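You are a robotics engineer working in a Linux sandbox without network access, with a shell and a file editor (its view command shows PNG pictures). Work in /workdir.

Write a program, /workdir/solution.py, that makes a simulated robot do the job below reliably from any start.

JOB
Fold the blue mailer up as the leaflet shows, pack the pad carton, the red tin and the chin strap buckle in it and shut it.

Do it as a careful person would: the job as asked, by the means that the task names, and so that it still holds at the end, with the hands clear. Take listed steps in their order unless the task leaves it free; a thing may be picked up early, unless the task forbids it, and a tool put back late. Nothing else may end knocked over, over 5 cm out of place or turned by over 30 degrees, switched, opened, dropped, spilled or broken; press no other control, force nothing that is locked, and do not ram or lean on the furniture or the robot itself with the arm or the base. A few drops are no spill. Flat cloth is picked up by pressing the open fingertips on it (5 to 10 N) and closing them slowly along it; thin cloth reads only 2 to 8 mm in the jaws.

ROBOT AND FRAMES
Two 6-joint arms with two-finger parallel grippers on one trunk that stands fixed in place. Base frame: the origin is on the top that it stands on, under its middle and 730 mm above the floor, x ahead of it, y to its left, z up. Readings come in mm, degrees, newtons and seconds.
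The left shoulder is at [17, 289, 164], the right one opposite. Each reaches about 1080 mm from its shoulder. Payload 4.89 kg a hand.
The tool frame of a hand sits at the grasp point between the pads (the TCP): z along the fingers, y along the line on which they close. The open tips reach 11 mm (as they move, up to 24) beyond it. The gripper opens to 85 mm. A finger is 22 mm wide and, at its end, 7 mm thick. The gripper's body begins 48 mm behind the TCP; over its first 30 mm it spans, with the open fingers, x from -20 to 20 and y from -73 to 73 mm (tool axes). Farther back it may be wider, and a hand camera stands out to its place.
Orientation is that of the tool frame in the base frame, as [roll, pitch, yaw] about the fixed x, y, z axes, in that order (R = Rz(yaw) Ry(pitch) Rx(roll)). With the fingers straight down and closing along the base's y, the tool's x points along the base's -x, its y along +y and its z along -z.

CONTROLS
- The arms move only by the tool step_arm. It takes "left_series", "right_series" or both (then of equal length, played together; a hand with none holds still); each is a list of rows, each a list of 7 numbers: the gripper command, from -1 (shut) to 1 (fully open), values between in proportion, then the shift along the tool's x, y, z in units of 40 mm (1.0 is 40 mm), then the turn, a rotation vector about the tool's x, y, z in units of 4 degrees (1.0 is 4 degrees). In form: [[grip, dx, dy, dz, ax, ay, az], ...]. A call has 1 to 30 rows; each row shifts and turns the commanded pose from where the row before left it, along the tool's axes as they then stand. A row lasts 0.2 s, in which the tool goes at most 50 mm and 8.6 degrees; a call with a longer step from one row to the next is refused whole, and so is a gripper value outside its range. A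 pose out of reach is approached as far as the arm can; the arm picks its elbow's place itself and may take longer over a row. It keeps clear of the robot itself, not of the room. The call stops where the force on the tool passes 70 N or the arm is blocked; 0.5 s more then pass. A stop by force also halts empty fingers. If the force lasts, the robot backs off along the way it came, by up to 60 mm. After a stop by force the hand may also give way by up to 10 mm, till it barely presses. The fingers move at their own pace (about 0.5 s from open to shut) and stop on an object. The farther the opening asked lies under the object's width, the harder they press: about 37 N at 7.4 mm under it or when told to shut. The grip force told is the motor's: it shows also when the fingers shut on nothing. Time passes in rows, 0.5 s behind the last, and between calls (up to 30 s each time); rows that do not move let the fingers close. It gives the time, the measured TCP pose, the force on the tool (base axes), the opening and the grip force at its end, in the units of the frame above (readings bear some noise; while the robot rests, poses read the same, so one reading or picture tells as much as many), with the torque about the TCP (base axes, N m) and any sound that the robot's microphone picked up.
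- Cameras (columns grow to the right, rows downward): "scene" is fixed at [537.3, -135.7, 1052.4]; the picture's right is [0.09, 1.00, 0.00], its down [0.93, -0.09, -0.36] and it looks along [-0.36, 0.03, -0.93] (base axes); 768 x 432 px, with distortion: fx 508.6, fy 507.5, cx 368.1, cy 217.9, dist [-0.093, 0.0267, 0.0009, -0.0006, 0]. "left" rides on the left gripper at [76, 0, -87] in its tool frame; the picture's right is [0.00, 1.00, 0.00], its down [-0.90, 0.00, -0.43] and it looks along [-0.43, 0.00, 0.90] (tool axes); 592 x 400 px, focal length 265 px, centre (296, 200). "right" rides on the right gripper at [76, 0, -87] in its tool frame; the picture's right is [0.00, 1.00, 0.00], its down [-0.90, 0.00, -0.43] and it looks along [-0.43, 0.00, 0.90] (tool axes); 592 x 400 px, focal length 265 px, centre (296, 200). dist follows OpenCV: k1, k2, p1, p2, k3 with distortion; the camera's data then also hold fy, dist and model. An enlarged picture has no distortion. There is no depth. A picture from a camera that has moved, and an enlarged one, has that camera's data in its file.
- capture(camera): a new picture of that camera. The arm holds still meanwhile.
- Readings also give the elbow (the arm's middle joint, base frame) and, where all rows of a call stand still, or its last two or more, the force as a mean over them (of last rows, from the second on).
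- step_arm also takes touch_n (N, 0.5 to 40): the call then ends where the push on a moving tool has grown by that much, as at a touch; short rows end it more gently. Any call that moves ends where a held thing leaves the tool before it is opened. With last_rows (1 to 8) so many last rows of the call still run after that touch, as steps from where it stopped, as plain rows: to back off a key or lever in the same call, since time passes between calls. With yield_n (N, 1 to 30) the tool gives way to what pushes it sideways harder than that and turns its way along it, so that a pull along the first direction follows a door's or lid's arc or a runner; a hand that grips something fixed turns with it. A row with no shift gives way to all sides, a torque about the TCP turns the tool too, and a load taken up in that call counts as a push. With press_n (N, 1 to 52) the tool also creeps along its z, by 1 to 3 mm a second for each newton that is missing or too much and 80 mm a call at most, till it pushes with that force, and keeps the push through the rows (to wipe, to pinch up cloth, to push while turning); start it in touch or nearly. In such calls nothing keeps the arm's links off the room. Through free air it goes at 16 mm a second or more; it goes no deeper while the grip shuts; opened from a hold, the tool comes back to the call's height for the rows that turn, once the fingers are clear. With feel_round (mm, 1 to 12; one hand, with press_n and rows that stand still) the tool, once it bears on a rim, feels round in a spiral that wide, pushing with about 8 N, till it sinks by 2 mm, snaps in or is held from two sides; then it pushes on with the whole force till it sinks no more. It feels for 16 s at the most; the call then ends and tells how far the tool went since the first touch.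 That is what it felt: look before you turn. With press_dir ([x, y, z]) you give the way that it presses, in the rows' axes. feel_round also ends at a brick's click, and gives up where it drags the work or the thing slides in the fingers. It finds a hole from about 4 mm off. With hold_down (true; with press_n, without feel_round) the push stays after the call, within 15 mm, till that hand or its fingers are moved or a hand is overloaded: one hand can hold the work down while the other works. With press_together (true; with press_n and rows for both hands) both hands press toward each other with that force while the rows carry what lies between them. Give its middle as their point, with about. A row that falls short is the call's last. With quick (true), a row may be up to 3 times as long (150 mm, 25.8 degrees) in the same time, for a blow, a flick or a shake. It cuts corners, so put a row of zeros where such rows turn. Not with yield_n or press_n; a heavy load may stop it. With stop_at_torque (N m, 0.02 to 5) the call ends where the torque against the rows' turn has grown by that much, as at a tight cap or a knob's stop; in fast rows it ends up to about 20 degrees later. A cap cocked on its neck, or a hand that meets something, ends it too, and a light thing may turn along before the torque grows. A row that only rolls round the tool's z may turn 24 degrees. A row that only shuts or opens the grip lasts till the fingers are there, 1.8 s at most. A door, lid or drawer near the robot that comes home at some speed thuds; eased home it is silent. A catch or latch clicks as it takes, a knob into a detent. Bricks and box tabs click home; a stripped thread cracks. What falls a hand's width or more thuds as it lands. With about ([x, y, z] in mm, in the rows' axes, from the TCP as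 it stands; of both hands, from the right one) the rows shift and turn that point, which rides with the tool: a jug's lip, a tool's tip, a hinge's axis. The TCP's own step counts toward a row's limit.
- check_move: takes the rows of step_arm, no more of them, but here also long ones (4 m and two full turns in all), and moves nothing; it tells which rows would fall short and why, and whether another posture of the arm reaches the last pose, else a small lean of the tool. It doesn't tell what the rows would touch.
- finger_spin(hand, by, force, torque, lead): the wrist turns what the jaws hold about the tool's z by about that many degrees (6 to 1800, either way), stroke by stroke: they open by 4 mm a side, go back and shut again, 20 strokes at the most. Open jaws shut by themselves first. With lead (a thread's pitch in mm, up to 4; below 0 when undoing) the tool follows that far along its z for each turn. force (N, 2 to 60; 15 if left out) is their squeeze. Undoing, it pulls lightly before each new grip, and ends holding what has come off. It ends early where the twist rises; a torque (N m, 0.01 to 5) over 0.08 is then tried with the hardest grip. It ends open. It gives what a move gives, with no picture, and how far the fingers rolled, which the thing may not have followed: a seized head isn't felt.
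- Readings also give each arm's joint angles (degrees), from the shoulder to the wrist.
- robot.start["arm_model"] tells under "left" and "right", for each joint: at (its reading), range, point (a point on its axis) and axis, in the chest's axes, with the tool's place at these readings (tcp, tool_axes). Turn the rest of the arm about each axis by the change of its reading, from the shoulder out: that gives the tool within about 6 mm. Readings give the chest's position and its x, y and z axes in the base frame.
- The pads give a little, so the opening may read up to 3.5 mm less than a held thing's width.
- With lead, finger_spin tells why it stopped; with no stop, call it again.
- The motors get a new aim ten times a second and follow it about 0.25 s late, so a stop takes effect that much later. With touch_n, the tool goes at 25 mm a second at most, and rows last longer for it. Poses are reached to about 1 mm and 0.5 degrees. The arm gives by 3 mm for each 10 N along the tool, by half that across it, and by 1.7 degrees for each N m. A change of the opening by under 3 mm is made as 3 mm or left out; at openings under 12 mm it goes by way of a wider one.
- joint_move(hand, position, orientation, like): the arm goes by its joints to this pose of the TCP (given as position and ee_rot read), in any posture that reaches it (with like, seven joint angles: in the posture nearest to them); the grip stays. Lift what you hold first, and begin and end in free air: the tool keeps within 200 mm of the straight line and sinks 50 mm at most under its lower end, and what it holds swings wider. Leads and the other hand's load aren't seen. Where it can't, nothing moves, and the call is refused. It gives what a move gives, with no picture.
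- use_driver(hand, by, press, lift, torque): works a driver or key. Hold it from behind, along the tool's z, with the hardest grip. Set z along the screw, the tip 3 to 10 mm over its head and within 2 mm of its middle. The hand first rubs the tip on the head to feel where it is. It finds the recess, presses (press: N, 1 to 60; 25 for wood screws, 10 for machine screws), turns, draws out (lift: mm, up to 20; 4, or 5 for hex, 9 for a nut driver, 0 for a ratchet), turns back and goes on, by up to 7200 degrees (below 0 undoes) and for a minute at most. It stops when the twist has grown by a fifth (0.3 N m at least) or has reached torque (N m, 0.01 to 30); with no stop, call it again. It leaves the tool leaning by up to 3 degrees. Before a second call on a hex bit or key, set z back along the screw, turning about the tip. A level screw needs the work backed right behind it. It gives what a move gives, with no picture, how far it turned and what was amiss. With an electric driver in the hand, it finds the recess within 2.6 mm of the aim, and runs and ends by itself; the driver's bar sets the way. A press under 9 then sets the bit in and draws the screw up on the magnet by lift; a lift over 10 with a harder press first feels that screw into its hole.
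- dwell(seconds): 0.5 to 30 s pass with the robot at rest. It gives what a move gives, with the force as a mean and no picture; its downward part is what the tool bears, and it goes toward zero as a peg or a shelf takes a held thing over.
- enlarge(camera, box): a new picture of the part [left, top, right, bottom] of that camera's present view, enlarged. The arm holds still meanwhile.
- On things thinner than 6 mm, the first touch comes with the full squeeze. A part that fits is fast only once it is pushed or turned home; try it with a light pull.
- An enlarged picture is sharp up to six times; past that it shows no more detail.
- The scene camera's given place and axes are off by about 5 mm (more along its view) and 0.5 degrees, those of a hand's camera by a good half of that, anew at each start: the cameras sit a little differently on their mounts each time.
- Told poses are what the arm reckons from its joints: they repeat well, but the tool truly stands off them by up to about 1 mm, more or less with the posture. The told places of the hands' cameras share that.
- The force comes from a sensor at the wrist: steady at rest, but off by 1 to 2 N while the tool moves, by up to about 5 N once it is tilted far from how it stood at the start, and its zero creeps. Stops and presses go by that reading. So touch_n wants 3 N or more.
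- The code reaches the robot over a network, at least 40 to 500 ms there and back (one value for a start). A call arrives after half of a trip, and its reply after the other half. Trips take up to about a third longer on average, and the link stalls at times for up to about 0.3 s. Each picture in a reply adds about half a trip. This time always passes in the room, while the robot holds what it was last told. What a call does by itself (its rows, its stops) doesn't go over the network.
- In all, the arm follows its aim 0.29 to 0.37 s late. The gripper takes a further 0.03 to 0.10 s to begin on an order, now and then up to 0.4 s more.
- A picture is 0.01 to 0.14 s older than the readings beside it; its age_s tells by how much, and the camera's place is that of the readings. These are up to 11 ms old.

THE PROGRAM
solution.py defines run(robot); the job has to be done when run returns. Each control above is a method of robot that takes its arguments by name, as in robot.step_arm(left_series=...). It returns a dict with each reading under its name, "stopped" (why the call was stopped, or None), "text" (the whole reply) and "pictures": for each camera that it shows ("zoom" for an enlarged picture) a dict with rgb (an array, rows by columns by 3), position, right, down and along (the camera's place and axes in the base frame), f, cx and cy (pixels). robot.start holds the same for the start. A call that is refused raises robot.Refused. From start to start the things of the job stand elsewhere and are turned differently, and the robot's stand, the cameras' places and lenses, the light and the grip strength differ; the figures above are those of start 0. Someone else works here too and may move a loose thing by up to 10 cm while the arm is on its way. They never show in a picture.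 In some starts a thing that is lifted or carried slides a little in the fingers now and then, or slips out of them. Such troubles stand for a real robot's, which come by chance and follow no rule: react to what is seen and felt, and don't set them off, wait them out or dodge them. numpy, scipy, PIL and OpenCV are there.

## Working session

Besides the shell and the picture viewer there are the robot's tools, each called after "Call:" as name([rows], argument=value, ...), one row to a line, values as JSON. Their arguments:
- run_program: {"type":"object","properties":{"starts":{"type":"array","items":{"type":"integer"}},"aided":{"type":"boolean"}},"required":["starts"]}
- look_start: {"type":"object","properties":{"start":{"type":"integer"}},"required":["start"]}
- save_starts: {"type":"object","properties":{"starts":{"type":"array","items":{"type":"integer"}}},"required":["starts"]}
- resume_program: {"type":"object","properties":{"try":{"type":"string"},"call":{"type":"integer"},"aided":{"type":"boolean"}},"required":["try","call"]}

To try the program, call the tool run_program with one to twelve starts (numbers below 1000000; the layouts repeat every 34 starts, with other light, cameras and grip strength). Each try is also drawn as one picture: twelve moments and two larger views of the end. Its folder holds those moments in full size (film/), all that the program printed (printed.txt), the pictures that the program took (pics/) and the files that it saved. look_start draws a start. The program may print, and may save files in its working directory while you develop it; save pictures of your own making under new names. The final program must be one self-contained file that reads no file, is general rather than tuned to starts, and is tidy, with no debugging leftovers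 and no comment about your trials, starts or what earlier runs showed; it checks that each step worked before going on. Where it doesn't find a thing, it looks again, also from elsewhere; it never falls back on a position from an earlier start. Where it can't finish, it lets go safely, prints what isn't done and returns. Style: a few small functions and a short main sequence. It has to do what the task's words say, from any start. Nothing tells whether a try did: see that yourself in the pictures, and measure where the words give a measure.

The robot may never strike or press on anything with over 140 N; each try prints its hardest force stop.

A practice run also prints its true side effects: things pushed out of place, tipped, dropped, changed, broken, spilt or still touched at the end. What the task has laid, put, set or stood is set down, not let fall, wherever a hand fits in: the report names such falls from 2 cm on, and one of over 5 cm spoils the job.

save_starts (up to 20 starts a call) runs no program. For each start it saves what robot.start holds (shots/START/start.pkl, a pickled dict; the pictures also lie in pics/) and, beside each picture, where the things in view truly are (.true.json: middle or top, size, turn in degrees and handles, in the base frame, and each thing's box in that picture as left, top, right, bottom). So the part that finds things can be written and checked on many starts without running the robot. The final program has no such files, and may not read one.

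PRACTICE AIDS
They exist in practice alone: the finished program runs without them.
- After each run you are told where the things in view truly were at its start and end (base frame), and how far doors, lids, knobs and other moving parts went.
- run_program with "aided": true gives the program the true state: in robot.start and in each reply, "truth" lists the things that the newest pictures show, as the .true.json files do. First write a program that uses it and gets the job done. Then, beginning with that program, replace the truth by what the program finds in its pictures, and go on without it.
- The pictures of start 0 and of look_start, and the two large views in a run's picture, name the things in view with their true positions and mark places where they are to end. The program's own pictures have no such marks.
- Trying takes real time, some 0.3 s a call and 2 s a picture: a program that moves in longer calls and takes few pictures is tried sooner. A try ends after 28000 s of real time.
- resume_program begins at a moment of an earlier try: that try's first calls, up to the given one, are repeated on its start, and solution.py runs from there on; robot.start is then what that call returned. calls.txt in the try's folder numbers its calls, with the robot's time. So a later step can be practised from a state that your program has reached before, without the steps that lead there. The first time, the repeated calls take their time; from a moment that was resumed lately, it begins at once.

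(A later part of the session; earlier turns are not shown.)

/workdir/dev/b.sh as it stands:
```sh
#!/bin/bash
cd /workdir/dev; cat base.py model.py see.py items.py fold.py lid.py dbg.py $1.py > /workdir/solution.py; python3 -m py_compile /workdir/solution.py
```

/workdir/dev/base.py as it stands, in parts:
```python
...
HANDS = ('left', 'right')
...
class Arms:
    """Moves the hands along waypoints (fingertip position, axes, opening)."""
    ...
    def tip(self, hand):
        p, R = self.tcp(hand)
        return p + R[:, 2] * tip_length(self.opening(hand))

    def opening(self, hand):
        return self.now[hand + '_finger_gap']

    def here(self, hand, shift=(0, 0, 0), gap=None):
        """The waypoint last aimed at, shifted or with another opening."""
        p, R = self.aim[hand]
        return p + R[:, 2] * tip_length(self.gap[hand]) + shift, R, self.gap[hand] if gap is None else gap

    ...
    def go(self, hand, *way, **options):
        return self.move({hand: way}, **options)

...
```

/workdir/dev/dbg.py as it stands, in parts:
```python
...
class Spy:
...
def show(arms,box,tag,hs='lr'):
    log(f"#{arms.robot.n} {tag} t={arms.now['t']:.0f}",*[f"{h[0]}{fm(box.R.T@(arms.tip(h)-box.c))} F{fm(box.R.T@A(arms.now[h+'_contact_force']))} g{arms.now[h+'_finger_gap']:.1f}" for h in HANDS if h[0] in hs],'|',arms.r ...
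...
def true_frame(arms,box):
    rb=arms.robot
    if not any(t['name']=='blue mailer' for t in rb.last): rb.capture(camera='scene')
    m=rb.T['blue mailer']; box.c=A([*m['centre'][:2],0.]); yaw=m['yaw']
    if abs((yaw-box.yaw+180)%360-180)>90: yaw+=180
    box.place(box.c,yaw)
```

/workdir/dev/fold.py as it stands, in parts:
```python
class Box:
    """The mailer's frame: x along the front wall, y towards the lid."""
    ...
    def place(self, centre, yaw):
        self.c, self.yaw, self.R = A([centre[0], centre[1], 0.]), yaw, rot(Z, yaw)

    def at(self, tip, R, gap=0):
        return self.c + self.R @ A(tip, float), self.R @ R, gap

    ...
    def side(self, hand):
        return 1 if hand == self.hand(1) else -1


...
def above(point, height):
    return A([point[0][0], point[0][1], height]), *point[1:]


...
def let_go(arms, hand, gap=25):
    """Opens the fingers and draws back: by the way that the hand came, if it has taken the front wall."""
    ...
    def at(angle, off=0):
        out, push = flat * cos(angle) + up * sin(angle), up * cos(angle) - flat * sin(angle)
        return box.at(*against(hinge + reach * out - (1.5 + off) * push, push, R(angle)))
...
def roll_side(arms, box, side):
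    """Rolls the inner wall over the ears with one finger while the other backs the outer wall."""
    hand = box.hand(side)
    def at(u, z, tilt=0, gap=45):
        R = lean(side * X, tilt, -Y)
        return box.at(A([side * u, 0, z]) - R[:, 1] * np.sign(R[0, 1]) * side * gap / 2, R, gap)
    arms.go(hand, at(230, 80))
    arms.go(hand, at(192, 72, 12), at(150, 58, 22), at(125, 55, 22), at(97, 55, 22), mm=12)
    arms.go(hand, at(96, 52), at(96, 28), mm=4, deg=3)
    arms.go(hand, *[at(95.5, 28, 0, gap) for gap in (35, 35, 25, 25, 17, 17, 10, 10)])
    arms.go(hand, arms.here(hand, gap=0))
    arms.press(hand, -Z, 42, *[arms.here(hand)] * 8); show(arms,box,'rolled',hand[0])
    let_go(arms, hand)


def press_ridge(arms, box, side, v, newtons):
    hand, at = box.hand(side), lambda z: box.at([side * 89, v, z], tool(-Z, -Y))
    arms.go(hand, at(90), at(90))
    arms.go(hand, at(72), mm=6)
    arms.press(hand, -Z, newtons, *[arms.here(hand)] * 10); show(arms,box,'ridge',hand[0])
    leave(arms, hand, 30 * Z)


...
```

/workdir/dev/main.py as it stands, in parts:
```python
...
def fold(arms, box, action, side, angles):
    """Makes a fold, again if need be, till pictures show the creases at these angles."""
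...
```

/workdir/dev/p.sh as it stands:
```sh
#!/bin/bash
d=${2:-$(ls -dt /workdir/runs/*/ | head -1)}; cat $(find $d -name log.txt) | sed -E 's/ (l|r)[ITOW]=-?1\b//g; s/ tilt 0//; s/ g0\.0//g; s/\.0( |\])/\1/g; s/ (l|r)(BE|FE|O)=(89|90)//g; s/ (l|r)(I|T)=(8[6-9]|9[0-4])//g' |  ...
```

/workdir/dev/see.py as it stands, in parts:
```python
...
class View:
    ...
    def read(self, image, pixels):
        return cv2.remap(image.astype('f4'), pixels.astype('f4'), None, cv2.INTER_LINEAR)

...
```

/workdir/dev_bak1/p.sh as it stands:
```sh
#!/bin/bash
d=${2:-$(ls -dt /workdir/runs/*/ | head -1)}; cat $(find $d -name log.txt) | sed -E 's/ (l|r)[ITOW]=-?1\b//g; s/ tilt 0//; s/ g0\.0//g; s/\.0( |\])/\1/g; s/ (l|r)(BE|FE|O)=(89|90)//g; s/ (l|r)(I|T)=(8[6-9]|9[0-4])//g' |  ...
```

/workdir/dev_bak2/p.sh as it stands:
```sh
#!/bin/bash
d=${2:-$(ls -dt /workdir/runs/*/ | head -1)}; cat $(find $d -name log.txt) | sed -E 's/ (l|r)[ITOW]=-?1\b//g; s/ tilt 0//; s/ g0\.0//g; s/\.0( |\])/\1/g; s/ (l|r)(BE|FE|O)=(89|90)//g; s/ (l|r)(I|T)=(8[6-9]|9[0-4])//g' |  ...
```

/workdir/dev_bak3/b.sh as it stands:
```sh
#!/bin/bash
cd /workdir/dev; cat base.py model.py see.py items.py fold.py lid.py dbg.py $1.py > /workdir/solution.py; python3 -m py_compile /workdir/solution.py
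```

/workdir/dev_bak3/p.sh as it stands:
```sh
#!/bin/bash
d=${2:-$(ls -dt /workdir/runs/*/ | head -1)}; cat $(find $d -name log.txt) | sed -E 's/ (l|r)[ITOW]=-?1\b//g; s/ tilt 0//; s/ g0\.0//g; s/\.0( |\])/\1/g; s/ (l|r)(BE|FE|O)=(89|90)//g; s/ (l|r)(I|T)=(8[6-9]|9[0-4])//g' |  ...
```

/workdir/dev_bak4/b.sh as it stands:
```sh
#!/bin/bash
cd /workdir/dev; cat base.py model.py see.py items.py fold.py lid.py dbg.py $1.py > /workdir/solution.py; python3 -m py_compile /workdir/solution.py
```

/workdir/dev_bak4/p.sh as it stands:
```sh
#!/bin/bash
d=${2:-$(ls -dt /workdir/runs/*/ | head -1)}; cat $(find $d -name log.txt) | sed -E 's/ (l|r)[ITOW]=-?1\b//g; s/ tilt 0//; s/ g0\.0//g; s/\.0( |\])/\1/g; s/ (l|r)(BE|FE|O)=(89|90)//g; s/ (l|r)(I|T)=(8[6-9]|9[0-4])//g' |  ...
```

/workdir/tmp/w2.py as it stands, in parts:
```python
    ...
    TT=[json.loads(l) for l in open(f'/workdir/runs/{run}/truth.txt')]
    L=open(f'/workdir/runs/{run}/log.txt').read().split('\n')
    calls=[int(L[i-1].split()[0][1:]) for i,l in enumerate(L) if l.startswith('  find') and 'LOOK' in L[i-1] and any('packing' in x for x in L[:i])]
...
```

View /workdir/runs/046_start72/film.png

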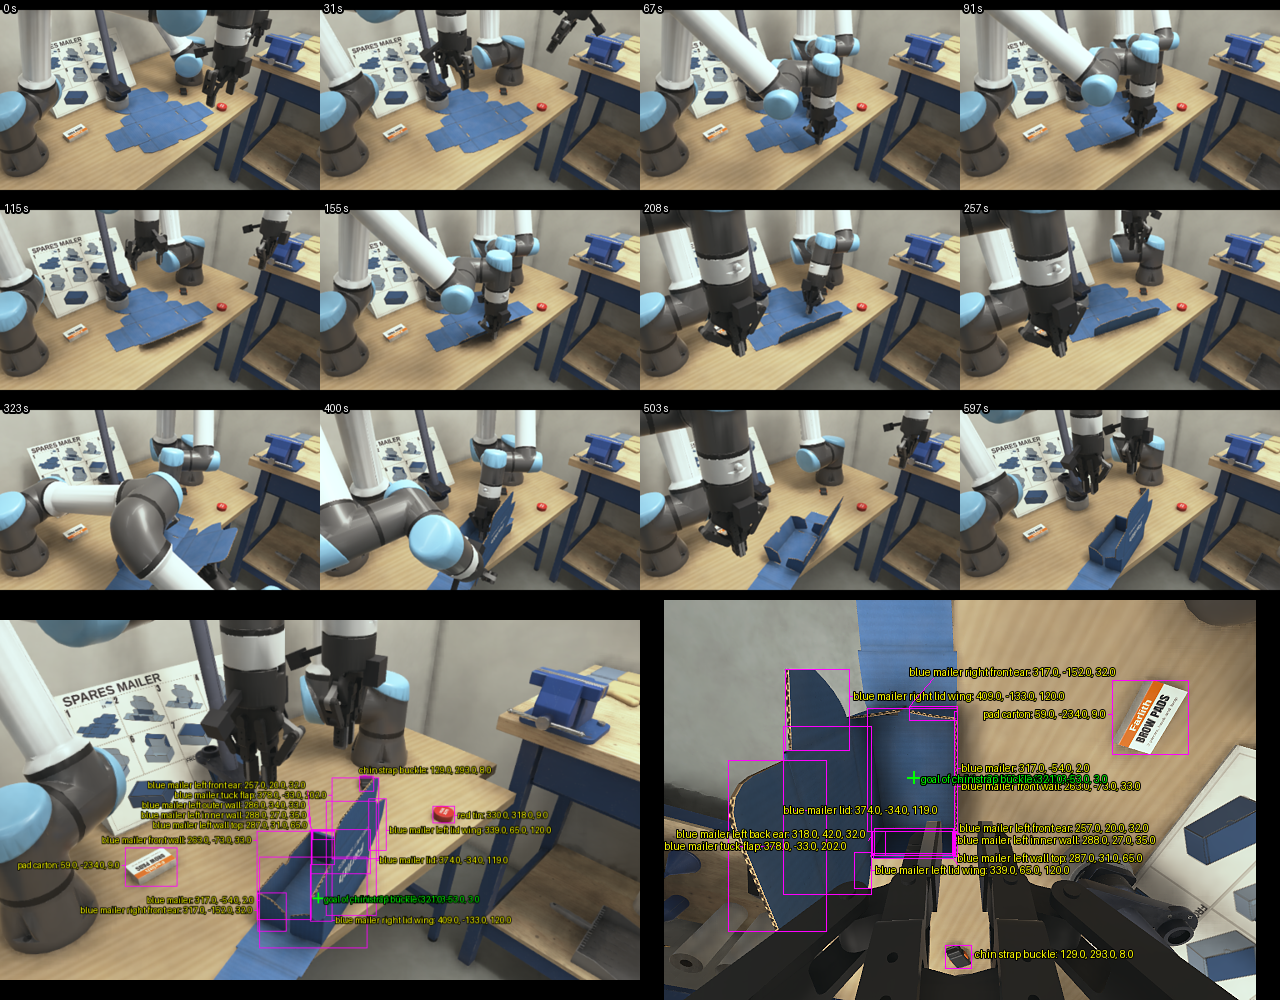

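```bash
cd /workdir; dev/p.sh 220 runs/046_start72 | sed -n '/== rolling/,$p' | head -60; for s in 70 73 76; do echo "--- $s"; dev/p.sh 200 runs/046_start$s | sed -n '/== rolling/,/== packing/p' | head -40; done
```

```text
== rolling a side wall in
#204 gripped t=513 r[27.6 -58.4 35.2] F[-0.4 -0.4 0.6] g2.8 | M[322 -59 2] -71 B=74 F=86 lBE=84 lFE=84 rBE=83 rFE=84
  MOVED 205 blue mailer [322.0, -59.0, 2] -71 -> [326.0, -71.0, 87] -71 62
  MOVED 207 blue mailer [326.0, -71.0, 87] -71 -> [322.0, -60.0, 2] -71 0
#210 LOOK l t=531 mv 2.6 0.71/266 err [0.1 -1.5] -0.2 | M[322 -60 2] -71 B=75 F=86 lBE=83 lFE=84 rBE=83 rFE=84
#217 LOOK l t=546 mv 0.5 0.71/277 err [0.4 -2.3] -0.2 | M[322 -59 2] -71 B=85 F=86 lFE=83 rBE=83 rFE=84
  HEARD 227 click, click
#227 rolled t=579 l[-91.1 1.5 9.6] F[-7.9 -1.2 23.8] g9.2 | M[323 -59 2] -71 B=87 F=86 lI=100 lT=81 rBE=83 rFE=84
  MOVED 229 blue mailer [323.0, -59.0, 2] -71 -> [324.0, -56.0, 13] -71 6
  MOVED 230 blue mailer [324.0, -56.0, 13] -71 -> [324.0, -60.0, 5] -72 3
#231 ridge t=588 l[-88.8 -0.3 64.1] F[-6.7 0.8 7] g9.6 | M[324 -61 4] -72 tilt 2 F=88 lI=100 lT=81 rBE=83 rFE=84
  MOVED 232 blue mailer [324.0, -61.0, 4] -72 -> [324.0, -55.0, 17] -71 8
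  MOVED 233 blue mailer [324.0, -55.0, 17] -71 -> [317.0, -51.0, 13] -71 6
  STOP 233 stopped in row 3 (left hand): the held thing left the tool; the commanded pose is now the measured one
  MOVED 234 blue mailer [317.0, -51.0, 13] -71 -> [319.0, -54.0, 5] -71 3
PRINT Stopped: stopped in row 3 (left hand): the held thing left the tool; the commanded pose is now the measured one. Not done: rolling a side wall in, rolling a side wall in, packing the pad carton, packing the red tin
046_start72
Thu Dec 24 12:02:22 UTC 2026
--- 70
== rolling a side wall in
#194 gripped t=470 r[28.3 -57.9 35.2] F[-1.7 0.9 -0.1] g2.9 | M[318 -60 2] -72 B=74 F=86 lBE=83 lFE=85 rBE=84 rFE=85
  MOVED 195 blue mailer [318.0, -60.0, 2] -72 -> [321.0, -72.0, 87] -72 62
  MOVED 197 blue mailer [321.0, -72.0, 87] -72 -> [318.0, -60.0, 2] -72 0
#200 LOOK l t=487 mv 2.8 0.74/265 err [0 -1.9] -0.1 | M[319 -60 2] -72 B=74 F=86 lBE=82 lFE=84 rBE=84 rFE=85
#207 LOOK l t=501 mv 1 0.73/277 err [0.7 -1.4] -0.1 | M[319 -60 2] -72 B=85 F=86 lFE=84 rBE=84 rFE=85
  HEARD 217 click, click
#217 rolled t=531 l[-89.9 1 18.2] F[-7.4 0.2 31.9] g9.1 | M[320 -61 2] -72 B=87 F=86 lI=98 lT=82 rBE=84 rFE=85
#221 ridge t=540 l[-88.1 0 65.7] F[-2.2 -0 17.2] | M[320 -61 2] -72 F=86 rBE=84 rFE=85
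#229 CHECK l t=555 mv 0.6 0.89/222 err [0.6 -1] -0 front=88:42/43 back=88:60/75 o=90:17/23 | M[319 -61 2] -72 B=88 F=88
== rolling a side wall in
#233 gripped t=564 l[-27.4 -58 35.1] F[-1.4 -0.1 1] g2.9 | M[319 -61 2] -72 B=88 F=88 rBE=84 rFE=85
  MOVED 234 blue mailer [319.0, -61.0, 2] -72 -> [316.0, -52.0, 89] -72 62
  MOVED 236 blue mailer [316.0, -52.0, 89] -72 -> [319.0, -61.0, 3] -72 0
#239 LOOK r t=581 mv 2.4 0.80/233 err [0.6 1.2] 0.1 | M[319 -61 2] -72 B=88 F=88 rFE=84
  HEARD 249 click, click
#249 rolled t=610 r[90.8 1.4 26.3] F[3.1 -9.3 40.8] g9.6 | M[319 -61 2] -72 F=88 rI=98 rT=82
#253 ridge t=619 r[88.4 0.6 64.9] F[-1.8 -3.2 16.3] | M[319 -61 2] -72 F=88
#261 CHECK r t=632 mv 1.7 0.79/114 err [-0.2 0.7] 0.4 front=90:27/27 back=90:32/50 lid=-2:30/45 o=90:15/19 | M[319 -61 2] -72 B=89 lid=-1
== packing the pad carton
--- 73
== rolling a side wall in
#175 gripped t=424 r[28.1 -58.5 34.8] F[0 0.4 0.8] g2.9 | M[278 -60 2] -70 B=74 F=85 lBE=84 lFE=84 rBE=81 rFE=86
  MOVED 176 blue mailer [278.0, -60.0, 2] -70 -> [283.0, -72.0, 87] -71 62
  MOVED 178 blue mailer [283.0, -72.0, 87] -71 -> [279.0, -60.0, 2] -71 0
#181 LOOK l t=442 mv 3.1 0.71/261 err [0.5 -0.2] 0.5 | M[280 -60 2] -71 B=74 F=85 lBE=83 lFE=83 rBE=81 rFE=86
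#188 LOOK l t=456 mv 0.6 0.70/277 err [1.7 -0.2] -0.3 | M[279 -60 2] -70 B=85 F=86 lFE=83 rBE=81 rFE=86
  HEARD 198 click, click
#198 rolled t=485 l[-89.9 0.9 26.3] F[-8.6 -5.2 39.2] g9.6 | M[280 -61 2] -71 B=87 F=86 lI=99 lT=82 rBE=81 rFE=86
#202 ridge t=493 l[-88.3 0.6 65.1] F[-2.6 -1.7 18] | M[280 -61 2] -71 F=86 rBE=81 rFE=86
#210 CHECK l t=508 mv 0.8 0.89/190 err [1.9 0.4] -0.5 front=87:42/43 back=88:57/74 o=90:16/19 | M[279 -61 2] -70 B=88 F=88
== rolling a side wall in
#214 gripped t=517 l[-27.6 -58 35] F[1.7 -2.4 0.3] g2.9 | M[280 -60 2] -70 B=88 F=88 rBE=81 rFE=86
  MOVED 215 blue mailer [280.0, -60.0, 2] -70 -> [277.0, -51.0, 89] -71 62
  MOVED 217 blue mailer [277.0, -51.0, 89] -71 -> [280.0, -61.0, 2] -71 0
#220 LOOK r t=534 mv 1 0.84/214 err [1.2 -0.5] 0.6 | M[280 -61 2] -71 B=88 F=89 rFE=85
  HEARD 230 click, click
#230 rolled t=563 r[90.2 -0.2 27] F[0.5 -10.6 40.9] g9.6 | M[281 -62 2] -70 F=88 rI=98 rT=83
#234 ridge t=571 r[89 0 65.4] F[0.3 -2.3 18.8] | M[281 -62 2] -71 F=88
#242 CHECK r t=584 mv 0.8 0.80/116 err [0.1 -0.1] 0.7 front=90:26/26 back=90:36/53 lid=-1:34/48 o=90:15/19 | M[281 -62 2] -71 B=89
== packing the pad carton
--- 76
== rolling a side wall in
#171 gripped t=423 r[27.5 -59 34.7] F[-0.2 0.1 1.3] g2.8 | M[320 -64 2] -73 tilt 1 B=74 F=86 lBE=84 lFE=85 rBE=83 rFE=84
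  MOVED 172 blue mailer [320.0, -64.0, 2] -73 -> [324.0, -75.0, 88] -72 62
  MOVED 174 blue mailer [324.0, -75.0, 88] -72 -> [321.0, -64.0, 3] -73 1
#177 LOOK l t=440 mv 1.6 0.73/264 err [0.8 0.8] 0.4 | M[321 -65 2] -73 B=74 F=86 lBE=83 lFE=84 rBE=83 rFE=84
#184 LOOK l t=455 mv 0.5 0.71/276 err [1 -0] 0.5 | M[321 -64 2] -73 B=84 F=86 lFE=84 rBE=83 rFE=84
  HEARD 194 click, click
#194 rolled t=487 l[-90.3 0 26.6] F[-8.9 -6.7 44.4] g9.5 | M[321 -63 2] -73 B=86 F=86 lI=99 lT=81 rBE=83 rFE=84
#198 ridge t=495 l[-87.8 1.1 65.4] F[-3.3 -1.8 17.3] | M[322 -64 2] -73 B=88 F=86 rBE=83 rFE=84
#206 CHECK l t=511 mv 1.1 0.91/219 err [0.4 0.4] -0.3 front=88:42/43 back=88:61/76 o=90:15/19 | M[321 -64 2] -72 B=88 F=88
== rolling a side wall in
#210 gripped t=521 l[-27.4 -57.4 34.7] F[0.1 -1.2 -0.8] g2.8 | M[321 -63 2] -72 B=88 F=88 rBE=83 rFE=84
  MOVED 211 blue mailer [321.0, -63.0, 2] -72 -> [318.0, -53.0, 88] -72 62
  MOVED 213 blue mailer [318.0, -53.0, 88] -72 -> [321.0, -64.0, 2] -72 0
#216 LOOK r t=538 mv 0.9 0.81/211 err [-0.6 -0.1] -0.1 | M[322 -64 2] -72 B=88 F=88 rFE=83
#226 rolled t=568 r[88.1 -0.2 28.2] F[-5.5 -13.6 40.3] g17.1 | M[322 -65 2] -72 F=88 rT=81
#230 ridge t=577 r[90 1.9 65.5] F[0.7 -0.4 19] | M[322 -65 2] -72 F=88 rBE=85 rFE=86 rI=59 rO=50 rT=60
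#234 ridge t=584 r[88.5 -21.6 65.8] F[1.3 -6.6 26.2] | M[322 -65 2] -72 F=88 rBE=86 rFE=86 rI=63 rO=49 rT=57
#238 ridge t=590 r[88.7 15.9 65.9] F[1 -7.7 28.2] | M[322 -65 2] -72 F=88 rBE=86 rFE=86 rI=63 rO=49 rT=57
#246 CHECK r t=604 mv 2.4 0.60/126 err [-1.1 -1.5] 0.3 front=90:29/34 back=90:29/51 lid=-4:29/46 o=90:2/23 | M[322 -64 2] -72 B=88 lid=-1 rBE=85 rFE=85 rI=51 rO=49 rT=55
#248 CHECK r t=606 mv 1.7 0.54/125 err [-1 -2.2] -0.2 front=90:23/25 back=90:28/58 lid=-4:28/52 o=90:0/20 | M[322 -64 2] -72 B=88 lid=-1 rBE=85 rFE=85 rI=51 rT=55
#250 LOOK r t=608 mv 2 0.51/223 err [0.4 -1.2] -0 | M[322 -64 2] -72 B=88 lid=-1 rBE=85 rFE=85 rI=51 rO=49 rT=55
#255 gripped t=619 l[-27.7 -57.6 34.6] F[-0.5 -1.4 -0.9] g2.8 | M[322 -65 2] -72 B=88 F=88 lid=-1 rFE=85 rI=51
  MOVED 256 blue mailer [322.0, -65.0, 2] -72 -> [318.0, -54.0, 88] -72 62
  MOVED 258 blue mailer [318.0, -54.0, 88] -72 -> [321.0, -64.0, 3] -72 0
#261 LOOK r t=636 mv 0.8 0.42/214 err [-0.2 0.1] 0.1 | M[322 -65 2] -72 B=88 F=88 lid=-1 rFE=85
  HEARD 271 click, click
#271 rolled t=667 r[90.6 0.7 25.5] F[1.6 -10.2 39.1] g9.5 | M[323 -65 2] -72 F=88 rI=98 rT=82
#275 ridge t=676 r[88.7 0.7 65.5] F[-0 0.6 16.2] | M[323 -65 2] -72 F=88
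#283 CHECK r t=690 mv 1.8 0.76/156 err [-0.3 -1.1] 0.4 front=90:34/34 back=90:24/52 lid=-2:24/47 o=90:16/23 | M[322 -65 2] -72 B=89 lid=-1
#285 CHECK r t=691 mv 0.6 0.74/127 err [-0.2 -1.6] 0.4 front=90:25/25 back=90:35/60 lid=-2:34/54 o=90:16/20 | M[322 -65 2] -72 B=89 lid=-1
== packing the pad carton
```

```bash
cd /workdir; grep -H " rolled " runs/04[4-6]*/log.txt | sed -E 's#runs/##; s#/log.txt##; s/M\[[^]]*\]//; s/\.0//g' | cut -c1-230
```

```text
045_start35:#160 rolled t=431 l[-89.8 0.7 19.8] F[-7.5 -2.1 34.7] g9.6 |  -71 tilt 0 B=87 F=86 lBE=90 lFE=90 lI=97 lO=90 lT=83 lW=1 rBE=83 rFE=87 rO=1
045_start35:#191 rolled t=513 r[90.6 0.1 27.4] F[2 -10.5 42.5] g9.6 |  -71 tilt 0 B=89 F=87 lFE=90 lI=94 lO=90 lT=85 rBE=90 rFE=90 rI=98 rO=90 rT=82 rW=-1
045_start41:#188 rolled t=437 l[-89.5 0.9 25.3] F[-6.2 -3.8 39.7] g9.7 |  -72 tilt 0 B=87 F=86 lBE=90 lFE=90 lI=98 lO=90 lT=82 lW=1 rBE=83 rFE=85
045_start41:#219 rolled t=510 r[90.6 0.4 26.2] F[1.4 -9.8 42.7] g9.7 |  -71 tilt 0 F=86 lFE=90 lI=93 lO=90 lT=86 rBE=90 rFE=90 rI=98 rO=90 rT=82 rW=-1
045_start46:#170 rolled t=402 l[-90.3 0.1 1.9] F[-10.5 -3.8 41.3] g0 |  -70 tilt 0 B=84 F=86 lBE=-9 lFE=-9 lI=1 lO=6 lT=1 rBE=79 rFE=87 rO=1
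045_start46:#211 rolled t=496 r[89.4 1 28.2] F[-7.2 -2.6 16.8] g37.2 |  -70 tilt 0 B=80 F=86 lFE=-9 lO=4 lT=1 rBE=88 rFE=89 rI=43 rO=86 rT=72
045_start46:#260 rolled t=595 r[92.8 1.7 16.5] F[10.1 -1.3 26.6] g9.3 |  -71 tilt 0 B=78 F=86 lFE=-9 lO=4 lT=1 rBE=90 rFE=90 rI=123 rO=90 rT=56
045_start53:#175 rolled t=466 l[-90.5 1.4 17.8] F[-7.4 -1.6 31.8] g9.2 |  -72 tilt 0 B=87 F=86 lBE=90 lFE=90 lI=98 lO=90 lT=82 rBE=83 rFE=84
045_start53:#206 rolled t=547 r[90.3 0.4 27.2] F[0.9 -10.8 40.5] g9.6 |  -73 tilt 0 F=86 lFE=90 lI=92 lO=90 lT=88 rBE=90 rFE=90 rI=98 rO=90 rT=82
046_start46:#182 rolled t=444 l[-89.7 1 24.9] F[-9.2 -3.8 40] g9.6 |  -71 tilt 0 B=87 F=86 lBE=90 lFE=90 lI=98 lO=90 lT=83 lW=1 rBE=81 rFE=86
046_start46:#214 rolled t=524 r[90.5 1.2 22.5] F[3.1 -6.5 37.6] g9.6 |  -71 tilt 0 F=88 lFE=90 lI=94 lO=90 lT=86 rBE=90 rFE=90 rI=96 rO=90 rT=84
046_start68:#180 rolled t=444 l[-88.6 0.6 27.4] F[-6.3 -4.3 40.9] g13.6 |  -73 tilt 0 B=85 F=85 lBE=90 lFE=90 lI=103 lO=90 lT=70 rBE=82 rFE=85
046_start68:#236 rolled t=559 l[-89.5 0.9 22.2] F[-6 -2.5 36.6] g9.7 |  -73 tilt 0 B=87 F=86 lBE=90 lFE=90 lI=96 lO=90 lT=84 lW=1 rBE=82 rFE=84
046_start68:#268 rolled t=638 r[91.1 0.9 25.1] F[0.9 -9.7 40.2] g9.7 |  -74 tilt 0 F=88 lFE=90 lI=95 lO=90 lT=84 rBE=90 rFE=90 rI=97 rO=90 rT=84
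046_start70:#217 rolled t=531 l[-89.9 1 18.2] F[-7.4 0.2 31.9] g9.1 |  -72 tilt 0 B=87 F=86 lBE=90 lFE=90 lI=98 lO=90 lT=82 rBE=84 rFE=85
046_start70:#249 rolled t=610 r[90.8 1.4 26.3] F[3.1 -9.3 40.8] g9.6 |  -72 tilt 0 F=88 lFE=90 lI=94 lO=90 lT=86 rBE=90 rFE=90 rI=98 rO=90 rT=82
046_start71:#182 rolled t=465 l[-90.5 1.9 16.3] F[-7.9 -0.1 30.8] g9.5 |  -72 tilt 0 B=86 F=86 lBE=90 lFE=90 lI=99 lO=90 lT=82 rBE=84 rFE=84
046_start71:#214 rolled t=544 r[88.7 0.2 27] F[-4.5 -11 42.7] g17.7 |  -72 tilt 0 F=88 lFE=90 lI=93 lO=90 lT=86 rBE=89 rFE=89 rI=86 rO=89 rT=82 rW=-1
046_start71:#259 rolled t=641 r[91.2 1.7 15.5] F[2.4 -2.9 29] g9.5 |  -72 tilt 0 F=88 lFE=90 lI=93 lO=90 lT=86 rBE=90 rFE=90 rI=98 rO=90 rT=82 rW=-1
046_start72:#227 rolled t=579 l[-91.1 1.5 9.6] F[-7.9 -1.2 23.8] g9.2 |  -71 tilt 0 B=87 F=86 lBE=90 lFE=90 lI=100 lO=90 lT=81 rBE=83 rFE=84
046_start73:#198 rolled t=485 l[-89.9 0.9 26.3] F[-8.6 -5.2 39.2] g9.6 |  -71 tilt 0 B=87 F=86 lBE=90 lFE=90 lI=99 lO=90 lT=82 rBE=81 rFE=86
046_start73:#230 rolled t=563 r[90.2 -0.2 27] F[0.5 -10.6 40.9] g9.6 |  -70 tilt 0 F=88 lFE=90 lI=92 lO=90 lT=87 rBE=90 rFE=90 rI=98 rO=90 rT=83
046_start74:#182 rolled t=452 l[-90.1 0.4 25.8] F[-9.2 -4.8 40.9] g9.5 |  -72 tilt 0 B=87 F=86 lBE=90 lFE=90 lI=99 lO=90 lT=81 lW=1 rBE=84 rFE=84
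046_start74:#214 rolled t=532 r[91.1 0.9 18.1] F[3.4 -3.4 31] g9.2 |  -72 tilt 0 F=88 lFE=90 lI=92 lO=90 lT=87 rBE=90 rFE=90 rI=97 rO=90 rT=84
046_start76:#194 rolled t=487 l[-90.3 0 26.6] F[-8.9 -6.7 44.4] g9.5 |  -73 tilt 0 B=86 F=86 lBE=90 lFE=90 lI=99 lO=90 lT=81 lW=1 rBE=83 rFE=84
046_start76:#226 rolled t=568 r[88.1 -0.2 28.2] F[-5.5 -13.6 40.3] g17.1 |  -72 tilt 0 F=88 lFE=90 lI=89 lO=90 lT=90 rBE=89 rFE=89 rI=87 rO=89 rT=81
046_start76:#271 rolled t=667 r[90.6 0.7 25.5] F[1.6 -10.2 39.1] g9.5 |  -72 tilt 0 F=88 lFE=90 lI=90 lO=90 lT=90 rBE=90 rFE=90 rI=98 rO=90 rT=82
```

```bash
cd /workdir; python3 - <<'E'
p='dev/fold.py'; s=open(p).read()
s=s.replace('''    arms.go(hand, *[at(95.5, 28, 0, gap) for gap in (35, 35, 25, 25, 17, 17, 10, 10)])
    arms.go(hand, arms.here(hand, gap=0))
''','''    arms.go(hand, *[at(95.5, z, 0, gap) for z, gap in ((28, 35), (20, 30), (14, 25), (15, 17), (16, 10)) for _ in range(2)])
    arms.go(hand, arms.here(hand, gap=0)); show(arms,box,'pinched',hand[0])
''')
s=s.replace('''show(arms,box,'rolled',hand[0])
    let_go(arms, hand)
''','''show(arms,box,'rolled',hand[0])
    let_go(arms, hand)
    arms.go(hand, above(arms.here(hand), 90))
''')
open(p,'w').write(s)
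E
cat > dev/e11.py <<'E'
def run(robot):
    robot=Spy(robot); arms=Arms(robot); box=Box(); box.place((0,0),-72); true_frame(arms,box); box.edge=400 if box.c[0]>300 else 350
    hand=min(HANDS,key=lambda h:-arms.tip(h)[2]); side=box.side(hand); arms.gap={h:0 for h in HANDS}
    roll_side(arms,box,side)
    press_ridge(arms,box,side,0,18)
E
dev/b.sh e11; sed -n 214,228p runs/046_start76/calls.txt; grep -B3 -A1 "#180 rolled" runs/046_start68/log.txt | cut -c1-100;  grep -B3 -A1 "#214 rolled" runs/046_start71/log.txt | cut -c1-100
```

```text
214 535.6 s step_arm
215 537.8 s step_arm
216 538.0 s capture
217 542.6 s step_arm
218 543.8 s step_arm
219 549.5 s step_arm
220 551.1 s step_arm
221 554.4 s step_arm
222 558.0 s step_arm
223 561.7 s step_arm
224 564.8 s step_arm
225 565.8 s step_arm
226 568.3 s step_arm
227 571.4 s step_arm
228 572.6 s step_arm
  MOVED 160 blue mailer [282.0, -72.0, 89.0] -73.0 -> [279.0, -62.0, 3.0] -73.0 1
#163 LOOK l t=399 mv 4.4 0.65/274 err [0.2 0.1] 0.2 | M[279.0 -62.0 2.0] -73.0 tilt 0 B=74 F=86 lBE=
#170 LOOK l t=414 mv 1.1 0.72/280 err [0.8 -0.1] 0.2 | M[279.0 -61.0 2.0] -73.0 tilt 0 B=85 F=86 lFE
#180 rolled t=444 l[-88.6 0.6 27.4] F[-6.3 -4.3 40.9] g13.6 | M[280.0 -60.0 2.0] -73.0 tilt 0 B=85 F
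#184 ridge t=452 l[-89.4 0.2 67.2] F[-4.2 -1.5 16.8] g0.0 | M[280.0 -61.0 2.0] -73.0 tilt 0 F=85 lBE
  MOVED 199 blue mailer [278.0, -60.0, 2.0] -72.0 -> [275.0, -49.0, 88.0] -72.0 62
  MOVED 201 blue mailer [275.0, -49.0, 88.0] -72.0 -> [278.0, -60.0, 2.0] -72.0 0
#204 LOOK r t=515 mv 2.2 0.81/231 err [1.3 1.4] 0.3 | M[278.0 -61.0 2.0] -72.0 tilt 0 B=88 F=88 lBE=
#214 rolled t=544 r[88.7 0.2 27.0] F[-4.5 -11.0 42.7] g17.7 | M[279.0 -62.0 2.0] -72.0 tilt 0 F=88 l
#218 ridge t=552 r[89.8 1.2 65.7] F[-0.7 -3.1 17.6] g0.0 | M[279.0 -62.0 2.0] -72.0 tilt 0 F=88 lFE=
```

Call:
resume_program(try="046_start76", call=220, aided=true)

```text
start 76: the program ran to its end; ended at 580 s after 12 calls; force stops 0; side effects: spares box front is still touched; picture: runs/047_start76/film.png
truly, at the start (base frame, mm): blue mailer middle [234.0, -94.0, 2.0], turned 53.0 degrees; pad carton middle [316.0, -286.0, 9.0], turned 25.0 degrees; blue mailer inside top [231.0, -92.0, 3.0], turned 53.0 degrees; red tin middle [160.0, 318.0, 9.0], turned 46.0 degrees; chin strap buckle middle [163.0, 222.0, 8.0], turned -164.0 degrees; vice screw bar middle [430.0, 478.0, 216.0], turned to -0.0 degrees (shut 0.0, open 200.0); vice jaw middle [430.0, 552.0, 240.0], slid to -0.0 (shut 0.0, open 80.0); blue mailer right front ear middle [373.0, -54.0, 2.0], turned to -0.0 degrees (shut 90.0, open 0.0); blue mailer front wall middle [305.0, -146.0, 2.0], turned to 0.0 degrees (shut 90.0, open 0.0); blue mailer right inner wall middle [350.0, 62.0, 2.0], turned to 0.0 degrees (shut 90.0, open 0.0); blue mailer left front ear middle [235.0, -238.0, 2.0], turned to -0.0 degrees (shut 90.0, open 0.0)
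truly, at the end (base frame, mm): blue mailer middle [322.0, -65.0, 2.0], turned -72.0 degrees; pad carton middle [288.0, -298.0, 9.0], turned 25.0 degrees; blue mailer inside top [326.0, -64.0, 4.0], turned -72.0 degrees; blue mailer front wall middle [267.0, -82.0, 33.0], turned to 88.7 degrees (shut 90.0, open 0.0); blue mailer right wall top middle [349.0, -151.0, 65.0], turned to 90.9 degrees (shut 90.0, open 0.0); blue mailer right lid wing middle [408.0, -148.0, 121.0], turned to 0.1 degrees (shut 90.0, open 0.0); blue mailer left inner wall middle [295.0, 17.0, 34.0], turned to 89.4 degrees (shut 90.0, open 0.0); blue mailer left wall top middle [294.0, 21.0, 65.0], turned to 89.9 degrees (shut 90.0, open 0.0); blue mailer right inner wall middle [348.0, -147.0, 34.0], turned to 88.4 degrees (shut 90.0, open 0.0); blue mailer right outer wall middle [350.0, -154.0, 34.0], turned to 89.6 degrees (shut 90.0, open 0.0); blue mailer left outer wall middle [293.0, 24.0, 34.0], turned to 89.6 degrees (shut 90.0, open 0.0); blue mailer right front ear middle [319.0, -161.0, 33.0], turned to 89.5 degrees (shut 90.0, open 0.0); blue mailer lid middle [376.0, -47.0, 121.0], turned to -0.5 degrees (shut 90.0, open 0.0); blue mailer left back ear middle [325.0, 31.0, 33.0], turned to 89.5 degrees (shut 90.0, open 0.0); blue mailer back wall middle [376.0, -48.0, 35.0], turned to 89.3 degrees (shut 90.0, open 0.0); blue mailer tuck flap middle [377.0, -47.0, 204.0], turned to -0.0 degrees (shut 90.0, open 0.0)
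truly, parts that move: vice screw bar turns from 0 (shut) to 200 (open) degrees: -0 at the start, -0 to -0 on the way, -0 at the end; vice jaw slides from 0 (shut) to 80 (open) mm: -0 at the start, -0 to -0 on the way, -0 at the end; blue mailer right front ear turns from 90 (shut) to 0 (open) degrees: -0 at the start, -27.9 to 144.3 on the way, 89.5 at the end; blue mailer front wall turns from 90 (shut) to 0 (open) degrees: 0 at the start, 0 to 146.7 on the way, 88.7 at the end; blue mailer right inner wall turns from 90 (shut) to 0 (open) degrees: 0 at the start, 0 to 101.5 on the way, 88.4 at the end; blue mailer left front ear turns from 90 (shut) to 0 (open) degrees: -0 at the start, -27.9 to 145.4 on the way, 89.5 at the end; blue mailer right wall top turns from 90 (shut) to 0 (open) degrees: 0 at the start, 0 to 99.5 on the way, 90.9 at the end; blue mailer right back ear turns from 90 (shut) to 0 (open) degrees: 0 at the start, -26.2 to 142.2 on the way, 89.5 at the end
```

```bash
cd /workdir; cat runs/047_start76/log.txt | cut -c1-220
```

```text
  HEARD 5 click, click
#5 pinched t=566 r[91.0 0.3 17.9] F[-1.1 -1.2 10.0] g9.2 | M[322.0 -65.0 2.0] -72.0 tilt 0 F=88 lFE=90 lI=89 lO=90 lT=90 rBE=90 rFE=90 rI=100 rO=90 rT=81
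#6 rolled t=568 r[91.0 0.4 17.4] F[0.6 -9.8 39.9] g9.2 | M[322.0 -65.0 2.0] -72.0 tilt 0 F=88 lFE=90 lI=89 lO=90 lT=90 rBE=90 rFE=90 rI=97 rO=90 rT=84
#11 ridge t=579 r[89.0 0.6 65.8] F[-0.5 -0.9 18.8] g0.0 | M[322.0 -65.0 2.0] -72.0 tilt 0 F=88 lFE=90 lI=89 lO=90 lT=90 rBE=90 rFE=90 rI=88 rO=90 rT=91
```

Call:
resume_program(try="046_start71", call=208, aided=true)

```text
start 71: the program ran to its end; ended at 557 s after 13 calls; force stops 0; side effects: spares box front is still touched; picture: runs/048_start71/film.png
truly, at the start (base frame, mm): blue mailer middle [253.0, -30.0, 2.0], turned 91.0 degrees; pad carton middle [-5.0, -256.0, 9.0], turned 95.0 degrees; blue mailer inside top [249.0, -31.0, 3.0], turned 91.0 degrees; red tin middle [170.0, 230.0, 9.0], turned -98.0 degrees; chin strap buckle middle [241.0, 331.0, 8.0], turned -136.0 degrees; vice screw bar middle [380.0, 528.0, 216.0], turned to -0.0 degrees (shut 0.0, open 200.0); vice jaw middle [380.0, 602.0, 240.0], slid to -0.0 (shut 0.0, open 80.0); sanding block middle [710.0, 728.0, 185.0], turned -6.0 degrees; blue mailer left front ear middle [342.0, -143.0, 2.0], turned to -0.0 degrees (shut 90.0, open 0.0); blue mailer front wall middle [341.0, -28.0, 2.0], turned to -0.0 degrees (shut 90.0, open 0.0); blue mailer right front ear middle [337.0, 87.0, 2.0], turned to -0.0 degrees (shut 90.0, open 0.0); blue mailer left outer wall middle [256.0, -155.0, 2.0], turned to -0.0 degrees (shut 90.0, open 0.0); blue mailer left wall top middle [257.0, -190.0, 2.0], turned to 0.0 degrees (shut 90.0, open 0.0); blue mailer left inner wall middle [258.0, -224.0, 2.0], turned to 0.0 degrees (shut 90.0, open 0.0); blue mailer right outer wall middle [250.0, 95.0, 2.0], turned to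 -0.0 degrees (shut 90.0, open 0.0); left finishing bench drawer middle [671.0, 796.0, 48.0], slid to 0.0 (shut 0.0, open 415.0)
truly, at the end (base frame, mm): blue mailer middle [279.0, -61.0, 2.0], turned -72.0 degrees; pad carton middle [-5.0, -256.0, 9.0], turned 95.0 degrees; blue mailer inside top [282.0, -60.0, 4.0], turned -72.0 degrees; chin strap buckle middle [241.0, 331.0, 8.0], turned -136.0 degrees; blue mailer front wall middle [224.0, -79.0, 33.0], turned to 88.7 degrees (shut 90.0, open 0.0); blue mailer right wall top middle [306.0, -147.0, 65.0], turned to 93.0 degrees (shut 90.0, open 0.0); blue mailer right lid wing middle [367.0, -143.0, 121.0], turned to -0.7 degrees (shut 90.0, open 0.0); blue mailer left inner wall middle [251.0, 21.0, 35.0], turned to 93.2 degrees (shut 90.0, open 0.0); blue mailer left wall top middle [250.0, 24.0, 65.0], turned to 86.1 degrees (shut 90.0, open 0.0); blue mailer right inner wall middle [305.0, -143.0, 34.0], turned to 86.3 degrees (shut 90.0, open 0.0); blue mailer right outer wall middle [308.0, -150.0, 34.0], turned to 89.6 degrees (shut 90.0, open 0.0); blue mailer left outer wall middle [249.0, 27.0, 34.0], turned to 89.6 degrees (shut 90.0, open 0.0); blue mailer right front ear middle [276.0, -157.0, 32.0], turned to 89.5 degrees (shut 90.0, open 0.0); blue mailer lid middle [334.0, -43.0, 121.0], turned to -1.3 degrees (shut 90.0, open 0.0); blue mailer left back ear middle [280.0, 34.0, 33.0], turned to 89.5 degrees (shut 90.0, open 0.0); blue mailer back wall middle [332.0, -44.0, 34.0], turned to 89.2 degrees (shut 90.0, open 0.0)
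truly, parts that move: vice screw bar turns from 0 (shut) to 200 (open) degrees: -0 at the start, -0 to -0 on the way, -0 at the end; vice jaw slides from 0 (shut) to 80 (open) mm: -0 at the start, -0 to -0 on the way, -0 at the end; blue mailer left front ear turns from 90 (shut) to 0 (open) degrees: -0 at the start, -25.1 to 144 on the way, 89.5 at the end; blue mailer front wall turns from 90 (shut) to 0 (open) degrees: -0 at the start, -0 to 145.5 on the way, 88.7 at the end; blue mailer right front ear turns from 90 (shut) to 0 (open) degrees: -0 at the start, -25.1 to 145 on the way, 89.5 at the end; blue mailer left outer wall turns from 90 (shut) to 0 (open) degrees: -0 at the start, -0 to 91.4 on the way, 89.6 at the end; blue mailer left wall top turns from 90 (shut) to 0 (open) degrees: 0 at the start, -0.7 to 90.5 on the way, 86.1 at the end; blue mailer left inner wall turns from 90 (shut) to 0 (open) degrees: 0 at the start, 0 to 110.4 on the way, 93.2 at the end
```

Call:
resume_program(try="046_start68", call=174, aided=true)

```text
start 68: the program ran to its end; ended at 454 s after 12 calls; force stops 0; side effects: spares box front is still touched; picture: runs/049_start68/film.png
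truly, at the start (base frame, mm): blue mailer middle [175.0, -87.0, 2.0], turned 60.0 degrees; pad carton middle [214.0, -429.0, 9.0], turned 128.0 degrees; blue mailer inside top [171.0, -85.0, 3.0], turned 60.0 degrees; red tin middle [255.0, 253.0, 9.0], turned 139.0 degrees; chin strap buckle middle [161.0, 295.0, 8.0], turned -29.0 degrees; vice screw bar middle [380.0, 428.0, 216.0], turned to -0.0 degrees (shut 0.0, open 200.0); blue mailer right front ear middle [307.0, -31.0, 2.0], turned to -0.0 degrees (shut 90.0, open 0.0)
truly, at the end (base frame, mm): blue mailer middle [279.0, -61.0, 3.0], turned -73.0 degrees; pad carton middle [214.0, -429.0, 9.0], turned 128.0 degrees; blue mailer inside top [283.0, -60.0, 4.0], turned -73.0 degrees; red tin middle [260.0, 279.0, 9.0], turned 138.0 degrees; chin strap buckle middle [161.0, 295.0, 8.0], turned -29.0 degrees; blue mailer front wall middle [223.0, -78.0, 33.0], turned to 86.7 degrees (shut 90.0, open 0.0); blue mailer left wall top middle [251.0, 25.0, 66.0], turned to 87.5 degrees (shut 90.0, open 0.0); blue mailer left lid wing middle [303.0, 57.0, 122.0], turned to 0.5 degrees (shut 90.0, open 0.0); blue mailer right front ear middle [274.0, -159.0, 34.0], turned to 84.6 degrees (shut 90.0, open 0.0); blue mailer left inner wall middle [253.0, 21.0, 35.0], turned to 91.8 degrees (shut 90.0, open 0.0); blue mailer left outer wall middle [251.0, 28.0, 34.0], turned to 89.5 degrees (shut 90.0, open 0.0); blue mailer left back ear middle [283.0, 35.0, 35.0], turned to 89.5 degrees (shut 90.0, open 0.0); blue mailer left front ear middle [220.0, 15.0, 34.0], turned to 89.5 degrees (shut 90.0, open 0.0); blue mailer lid middle [335.0, -44.0, 122.0], turned to 0.0 degrees (shut 90.0, open 0.0); blue mailer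 right back ear middle [338.0, -140.0, 35.0], turned to 82.5 degrees (shut 90.0, open 0.0); blue mailer right outer wall middle [317.0, -180.0, 3.0], turned to 0.3 degrees (shut 90.0, open 0.0)
truly, parts that move: vice screw bar turns from 0 (shut) to 200 (open) degrees: -0 at the start, -0 to -0 on the way, -0 at the end; blue mailer right front ear turns from 90 (shut) to 0 (open) degrees: -0 at the start, -27.9 to 145.2 on the way, 84.6 at the end; blue mailer right outer wall turns from 90 (shut) to 0 (open) degrees: -0 at the start, -0 to 0.3 on the way, 0.3 at the end; blue mailer right back ear turns from 90 (shut) to 0 (open) degrees: 0 at the start, -28.7 to 142 on the way, 82.5 at the end; blue mailer right lid wing turns from 90 (shut) to 0 (open) degrees: 0 at the start, 0 to 0.2 on the way, 0.2 at the end; blue mailer back wall turns from 90 (shut) to 0 (open) degrees: -0 at the start, -0.2 to 148.6 on the way, 87.8 at the end; blue mailer front wall turns from 90 (shut) to 0 (open) degrees: 0 at the start, 0 to 146.8 on the way, 86.7 at the end; blue mailer lid turns from 90 (shut) to 0 (open) degrees: -0 at the start, -0.7 to 0.1 on the way, 0 at the end
```

```bash
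cd /workdir; cat runs/048_*/log.txt runs/049_*/log.txt | cut -c1-220
```

```text
  STOP 4 stopped in row 5 (right hand): the held thing left the tool; the commanded pose is now the measured one
#6 pinched t=543 r[88.0 -0.3 18.5] F[-5.5 -2.3 8.2] g17.7 | M[279.0 -61.0 2.0] -72.0 tilt 0 F=88 lFE=90 lI=93 lO=90 lT=86 rBE=89 rFE=89 rI=94 rO=89 rT=77 rW=-1
  HEARD 7 click, click
#7 rolled t=546 r[91.4 1.4 2.9] F[4.9 1.5 14.3] g9.5 | M[279.0 -61.0 2.0] -72.0 tilt 0 B=88 F=88 lFE=90 lI=93 lO=90 lT=86 rBE=90 rFE=90 rI=99 rO=90 rT=82
#12 ridge t=556 r[88.1 -0.2 65.1] F[-1.3 -1.8 17.4] g0.0 | M[279.0 -61.0 2.0] -72.0 tilt 0 F=88 lFE=90 lI=93 lO=90 lT=86 rBE=90 rFE=90 rI=86 rO=90 rT=93 rW=-1
#5 pinched t=441 l[-90.8 0.6 16.8] F[-1.2 -0.6 6.4] g9.2 | M[279.0 -61.0 2.0] -73.0 tilt 0 B=85 F=85 lBE=90 lFE=90 lI=110 lO=90 lT=71 rBE=82 rFE=85
  HEARD 6 click, click
#6 rolled t=444 l[-90.3 0.9 15.0] F[-7.3 -6.7 40.1] g9.2 | M[279.0 -61.0 2.0] -73.0 tilt 0 B=86 F=86 lBE=90 lFE=90 lI=98 lO=90 lT=82 rBE=82 rFE=85
#11 ridge t=453 l[-89.2 0.9 65.1] F[-1.2 2.0 18.0] g0.0 | M[279.0 -61.0 2.0] -73.0 tilt 0 B=88 F=86 lBE=90 lFE=90 lI=92 lO=90 lT=88 rBE=82 rFE=85
```

```bash
cd /workdir; python3 - <<'E'
p='dev/fold.py'; s=open(p).read()
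s=s.replace('''    arms.go(hand, arms.here(hand, gap=0)); show(arms,box,'pinched',hand[0])
''','''    arms.go(hand, arms.here(hand, gap=0)); show(arms,box,'pinched',hand[0])
    if arms.opening(hand) > 12:
        arms.go(hand, at(95.5, 14, 7, 0), at(95.5, 16, 0, 0), deg=2); show(arms,box,'rocked',hand[0])
''')
open(p,'w').write(s)
E
dev/b.sh e11
```

```text
(no output)
```

Call:
resume_program(try="046_start71", call=208, aided=true)

```text
start 71: the program ran to its end; ended at 555 s after 12 calls; force stops 0; side effects: spares box front is still touched; picture: runs/050_start71/film.png
truly, at the start (base frame, mm): blue mailer middle [253.0, -30.0, 2.0], turned 91.0 degrees; pad carton middle [-5.0, -256.0, 9.0], turned 95.0 degrees; blue mailer inside top [249.0, -31.0, 3.0], turned 91.0 degrees; red tin middle [170.0, 230.0, 9.0], turned -98.0 degrees; chin strap buckle middle [241.0, 331.0, 8.0], turned -136.0 degrees; vice screw bar middle [380.0, 528.0, 216.0], turned to -0.0 degrees (shut 0.0, open 200.0); vice jaw middle [380.0, 602.0, 240.0], slid to -0.0 (shut 0.0, open 80.0); sanding block middle [710.0, 728.0, 185.0], turned -6.0 degrees; blue mailer left front ear middle [342.0, -143.0, 2.0], turned to -0.0 degrees (shut 90.0, open 0.0); blue mailer front wall middle [341.0, -28.0, 2.0], turned to -0.0 degrees (shut 90.0, open 0.0); blue mailer right front ear middle [337.0, 87.0, 2.0], turned to -0.0 degrees (shut 90.0, open 0.0); blue mailer left outer wall middle [256.0, -155.0, 2.0], turned to -0.0 degrees (shut 90.0, open 0.0); blue mailer left wall top middle [257.0, -190.0, 2.0], turned to 0.0 degrees (shut 90.0, open 0.0); blue mailer left inner wall middle [258.0, -224.0, 2.0], turned to 0.0 degrees (shut 90.0, open 0.0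); blue mailer right outer wall middle [250.0, 95.0, 2.0], turned to -0.0 degrees (shut 90.0, open 0.0); left finishing bench drawer middle [671.0, 796.0, 48.0], slid to 0.0 (shut 0.0, open 415.0)
truly, at the end (base frame, mm): blue mailer middle [279.0, -62.0, 2.0], turned -72.0 degrees; pad carton middle [-5.0, -256.0, 9.0], turned 95.0 degrees; blue mailer inside top [283.0, -60.0, 4.0], turned -72.0 degrees; chin strap buckle middle [241.0, 331.0, 8.0], turned -136.0 degrees; blue mailer front wall middle [224.0, -80.0, 33.0], turned to 88.7 degrees (shut 90.0, open 0.0); blue mailer right wall top middle [306.0, -148.0, 65.0], turned to 91.4 degrees (shut 90.0, open 0.0); blue mailer right lid wing middle [367.0, -144.0, 121.0], turned to -0.7 degrees (shut 90.0, open 0.0); blue mailer left front ear middle [220.0, 14.0, 33.0], turned to 89.5 degrees (shut 90.0, open 0.0); blue mailer left inner wall middle [251.0, 20.0, 35.0], turned to 93.2 degrees (shut 90.0, open 0.0); blue mailer left wall top middle [250.0, 24.0, 66.0], turned to 86.1 degrees (shut 90.0, open 0.0); blue mailer right inner wall middle [305.0, -144.0, 34.0], turned to 87.9 degrees (shut 90.0, open 0.0); blue mailer right outer wall middle [308.0, -151.0, 34.0], turned to 89.6 degrees (shut 90.0, open 0.0); blue mailer left outer wall middle [249.0, 27.0, 34.0], turned to 89.6 degrees (shut 90.0, open 0.0); blue mailer right back ear middle [337.0, -137.0, 33.0], turned to 89.5 degrees (shut 90.0, open 0.0); blue mailer right front ear middle [276.0, -157.0, 33.0], turned to 89.5 degrees (shut 90.0, open 0.0); blue mailer lid middle [333.0, -44.0, 121.0], turned to -1.2 degrees (shut 90.0, open 0.0)
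truly, parts that move: vice screw bar turns from 0 (shut) to 200 (open) degrees: -0 at the start, -0 to -0 on the way, -0 at the end; vice jaw slides from 0 (shut) to 80 (open) mm: -0 at the start, -0 to -0 on the way, -0 at the end; blue mailer left front ear turns from 90 (shut) to 0 (open) degrees: -0 at the start, -0 to 89.5 on the way, 89.5 at the end; blue mailer front wall turns from 90 (shut) to 0 (open) degrees: -0 at the start, -0 to 88.8 on the way, 88.7 at the end; blue mailer right front ear turns from 90 (shut) to 0 (open) degrees: -0 at the start, -0 to 90 on the way, 89.5 at the end; blue mailer left outer wall turns from 90 (shut) to 0 (open) degrees: -0 at the start, -0 to 89.6 on the way, 89.6 at the end; blue mailer left wall top turns from 90 (shut) to 0 (open) degrees: 0 at the start, 0 to 86.2 on the way, 86.1 at the end; blue mailer left inner wall turns from 90 (shut) to 0 (open) degrees: 0 at the start, 0 to 93.2 on the way, 93.2 at the end
```

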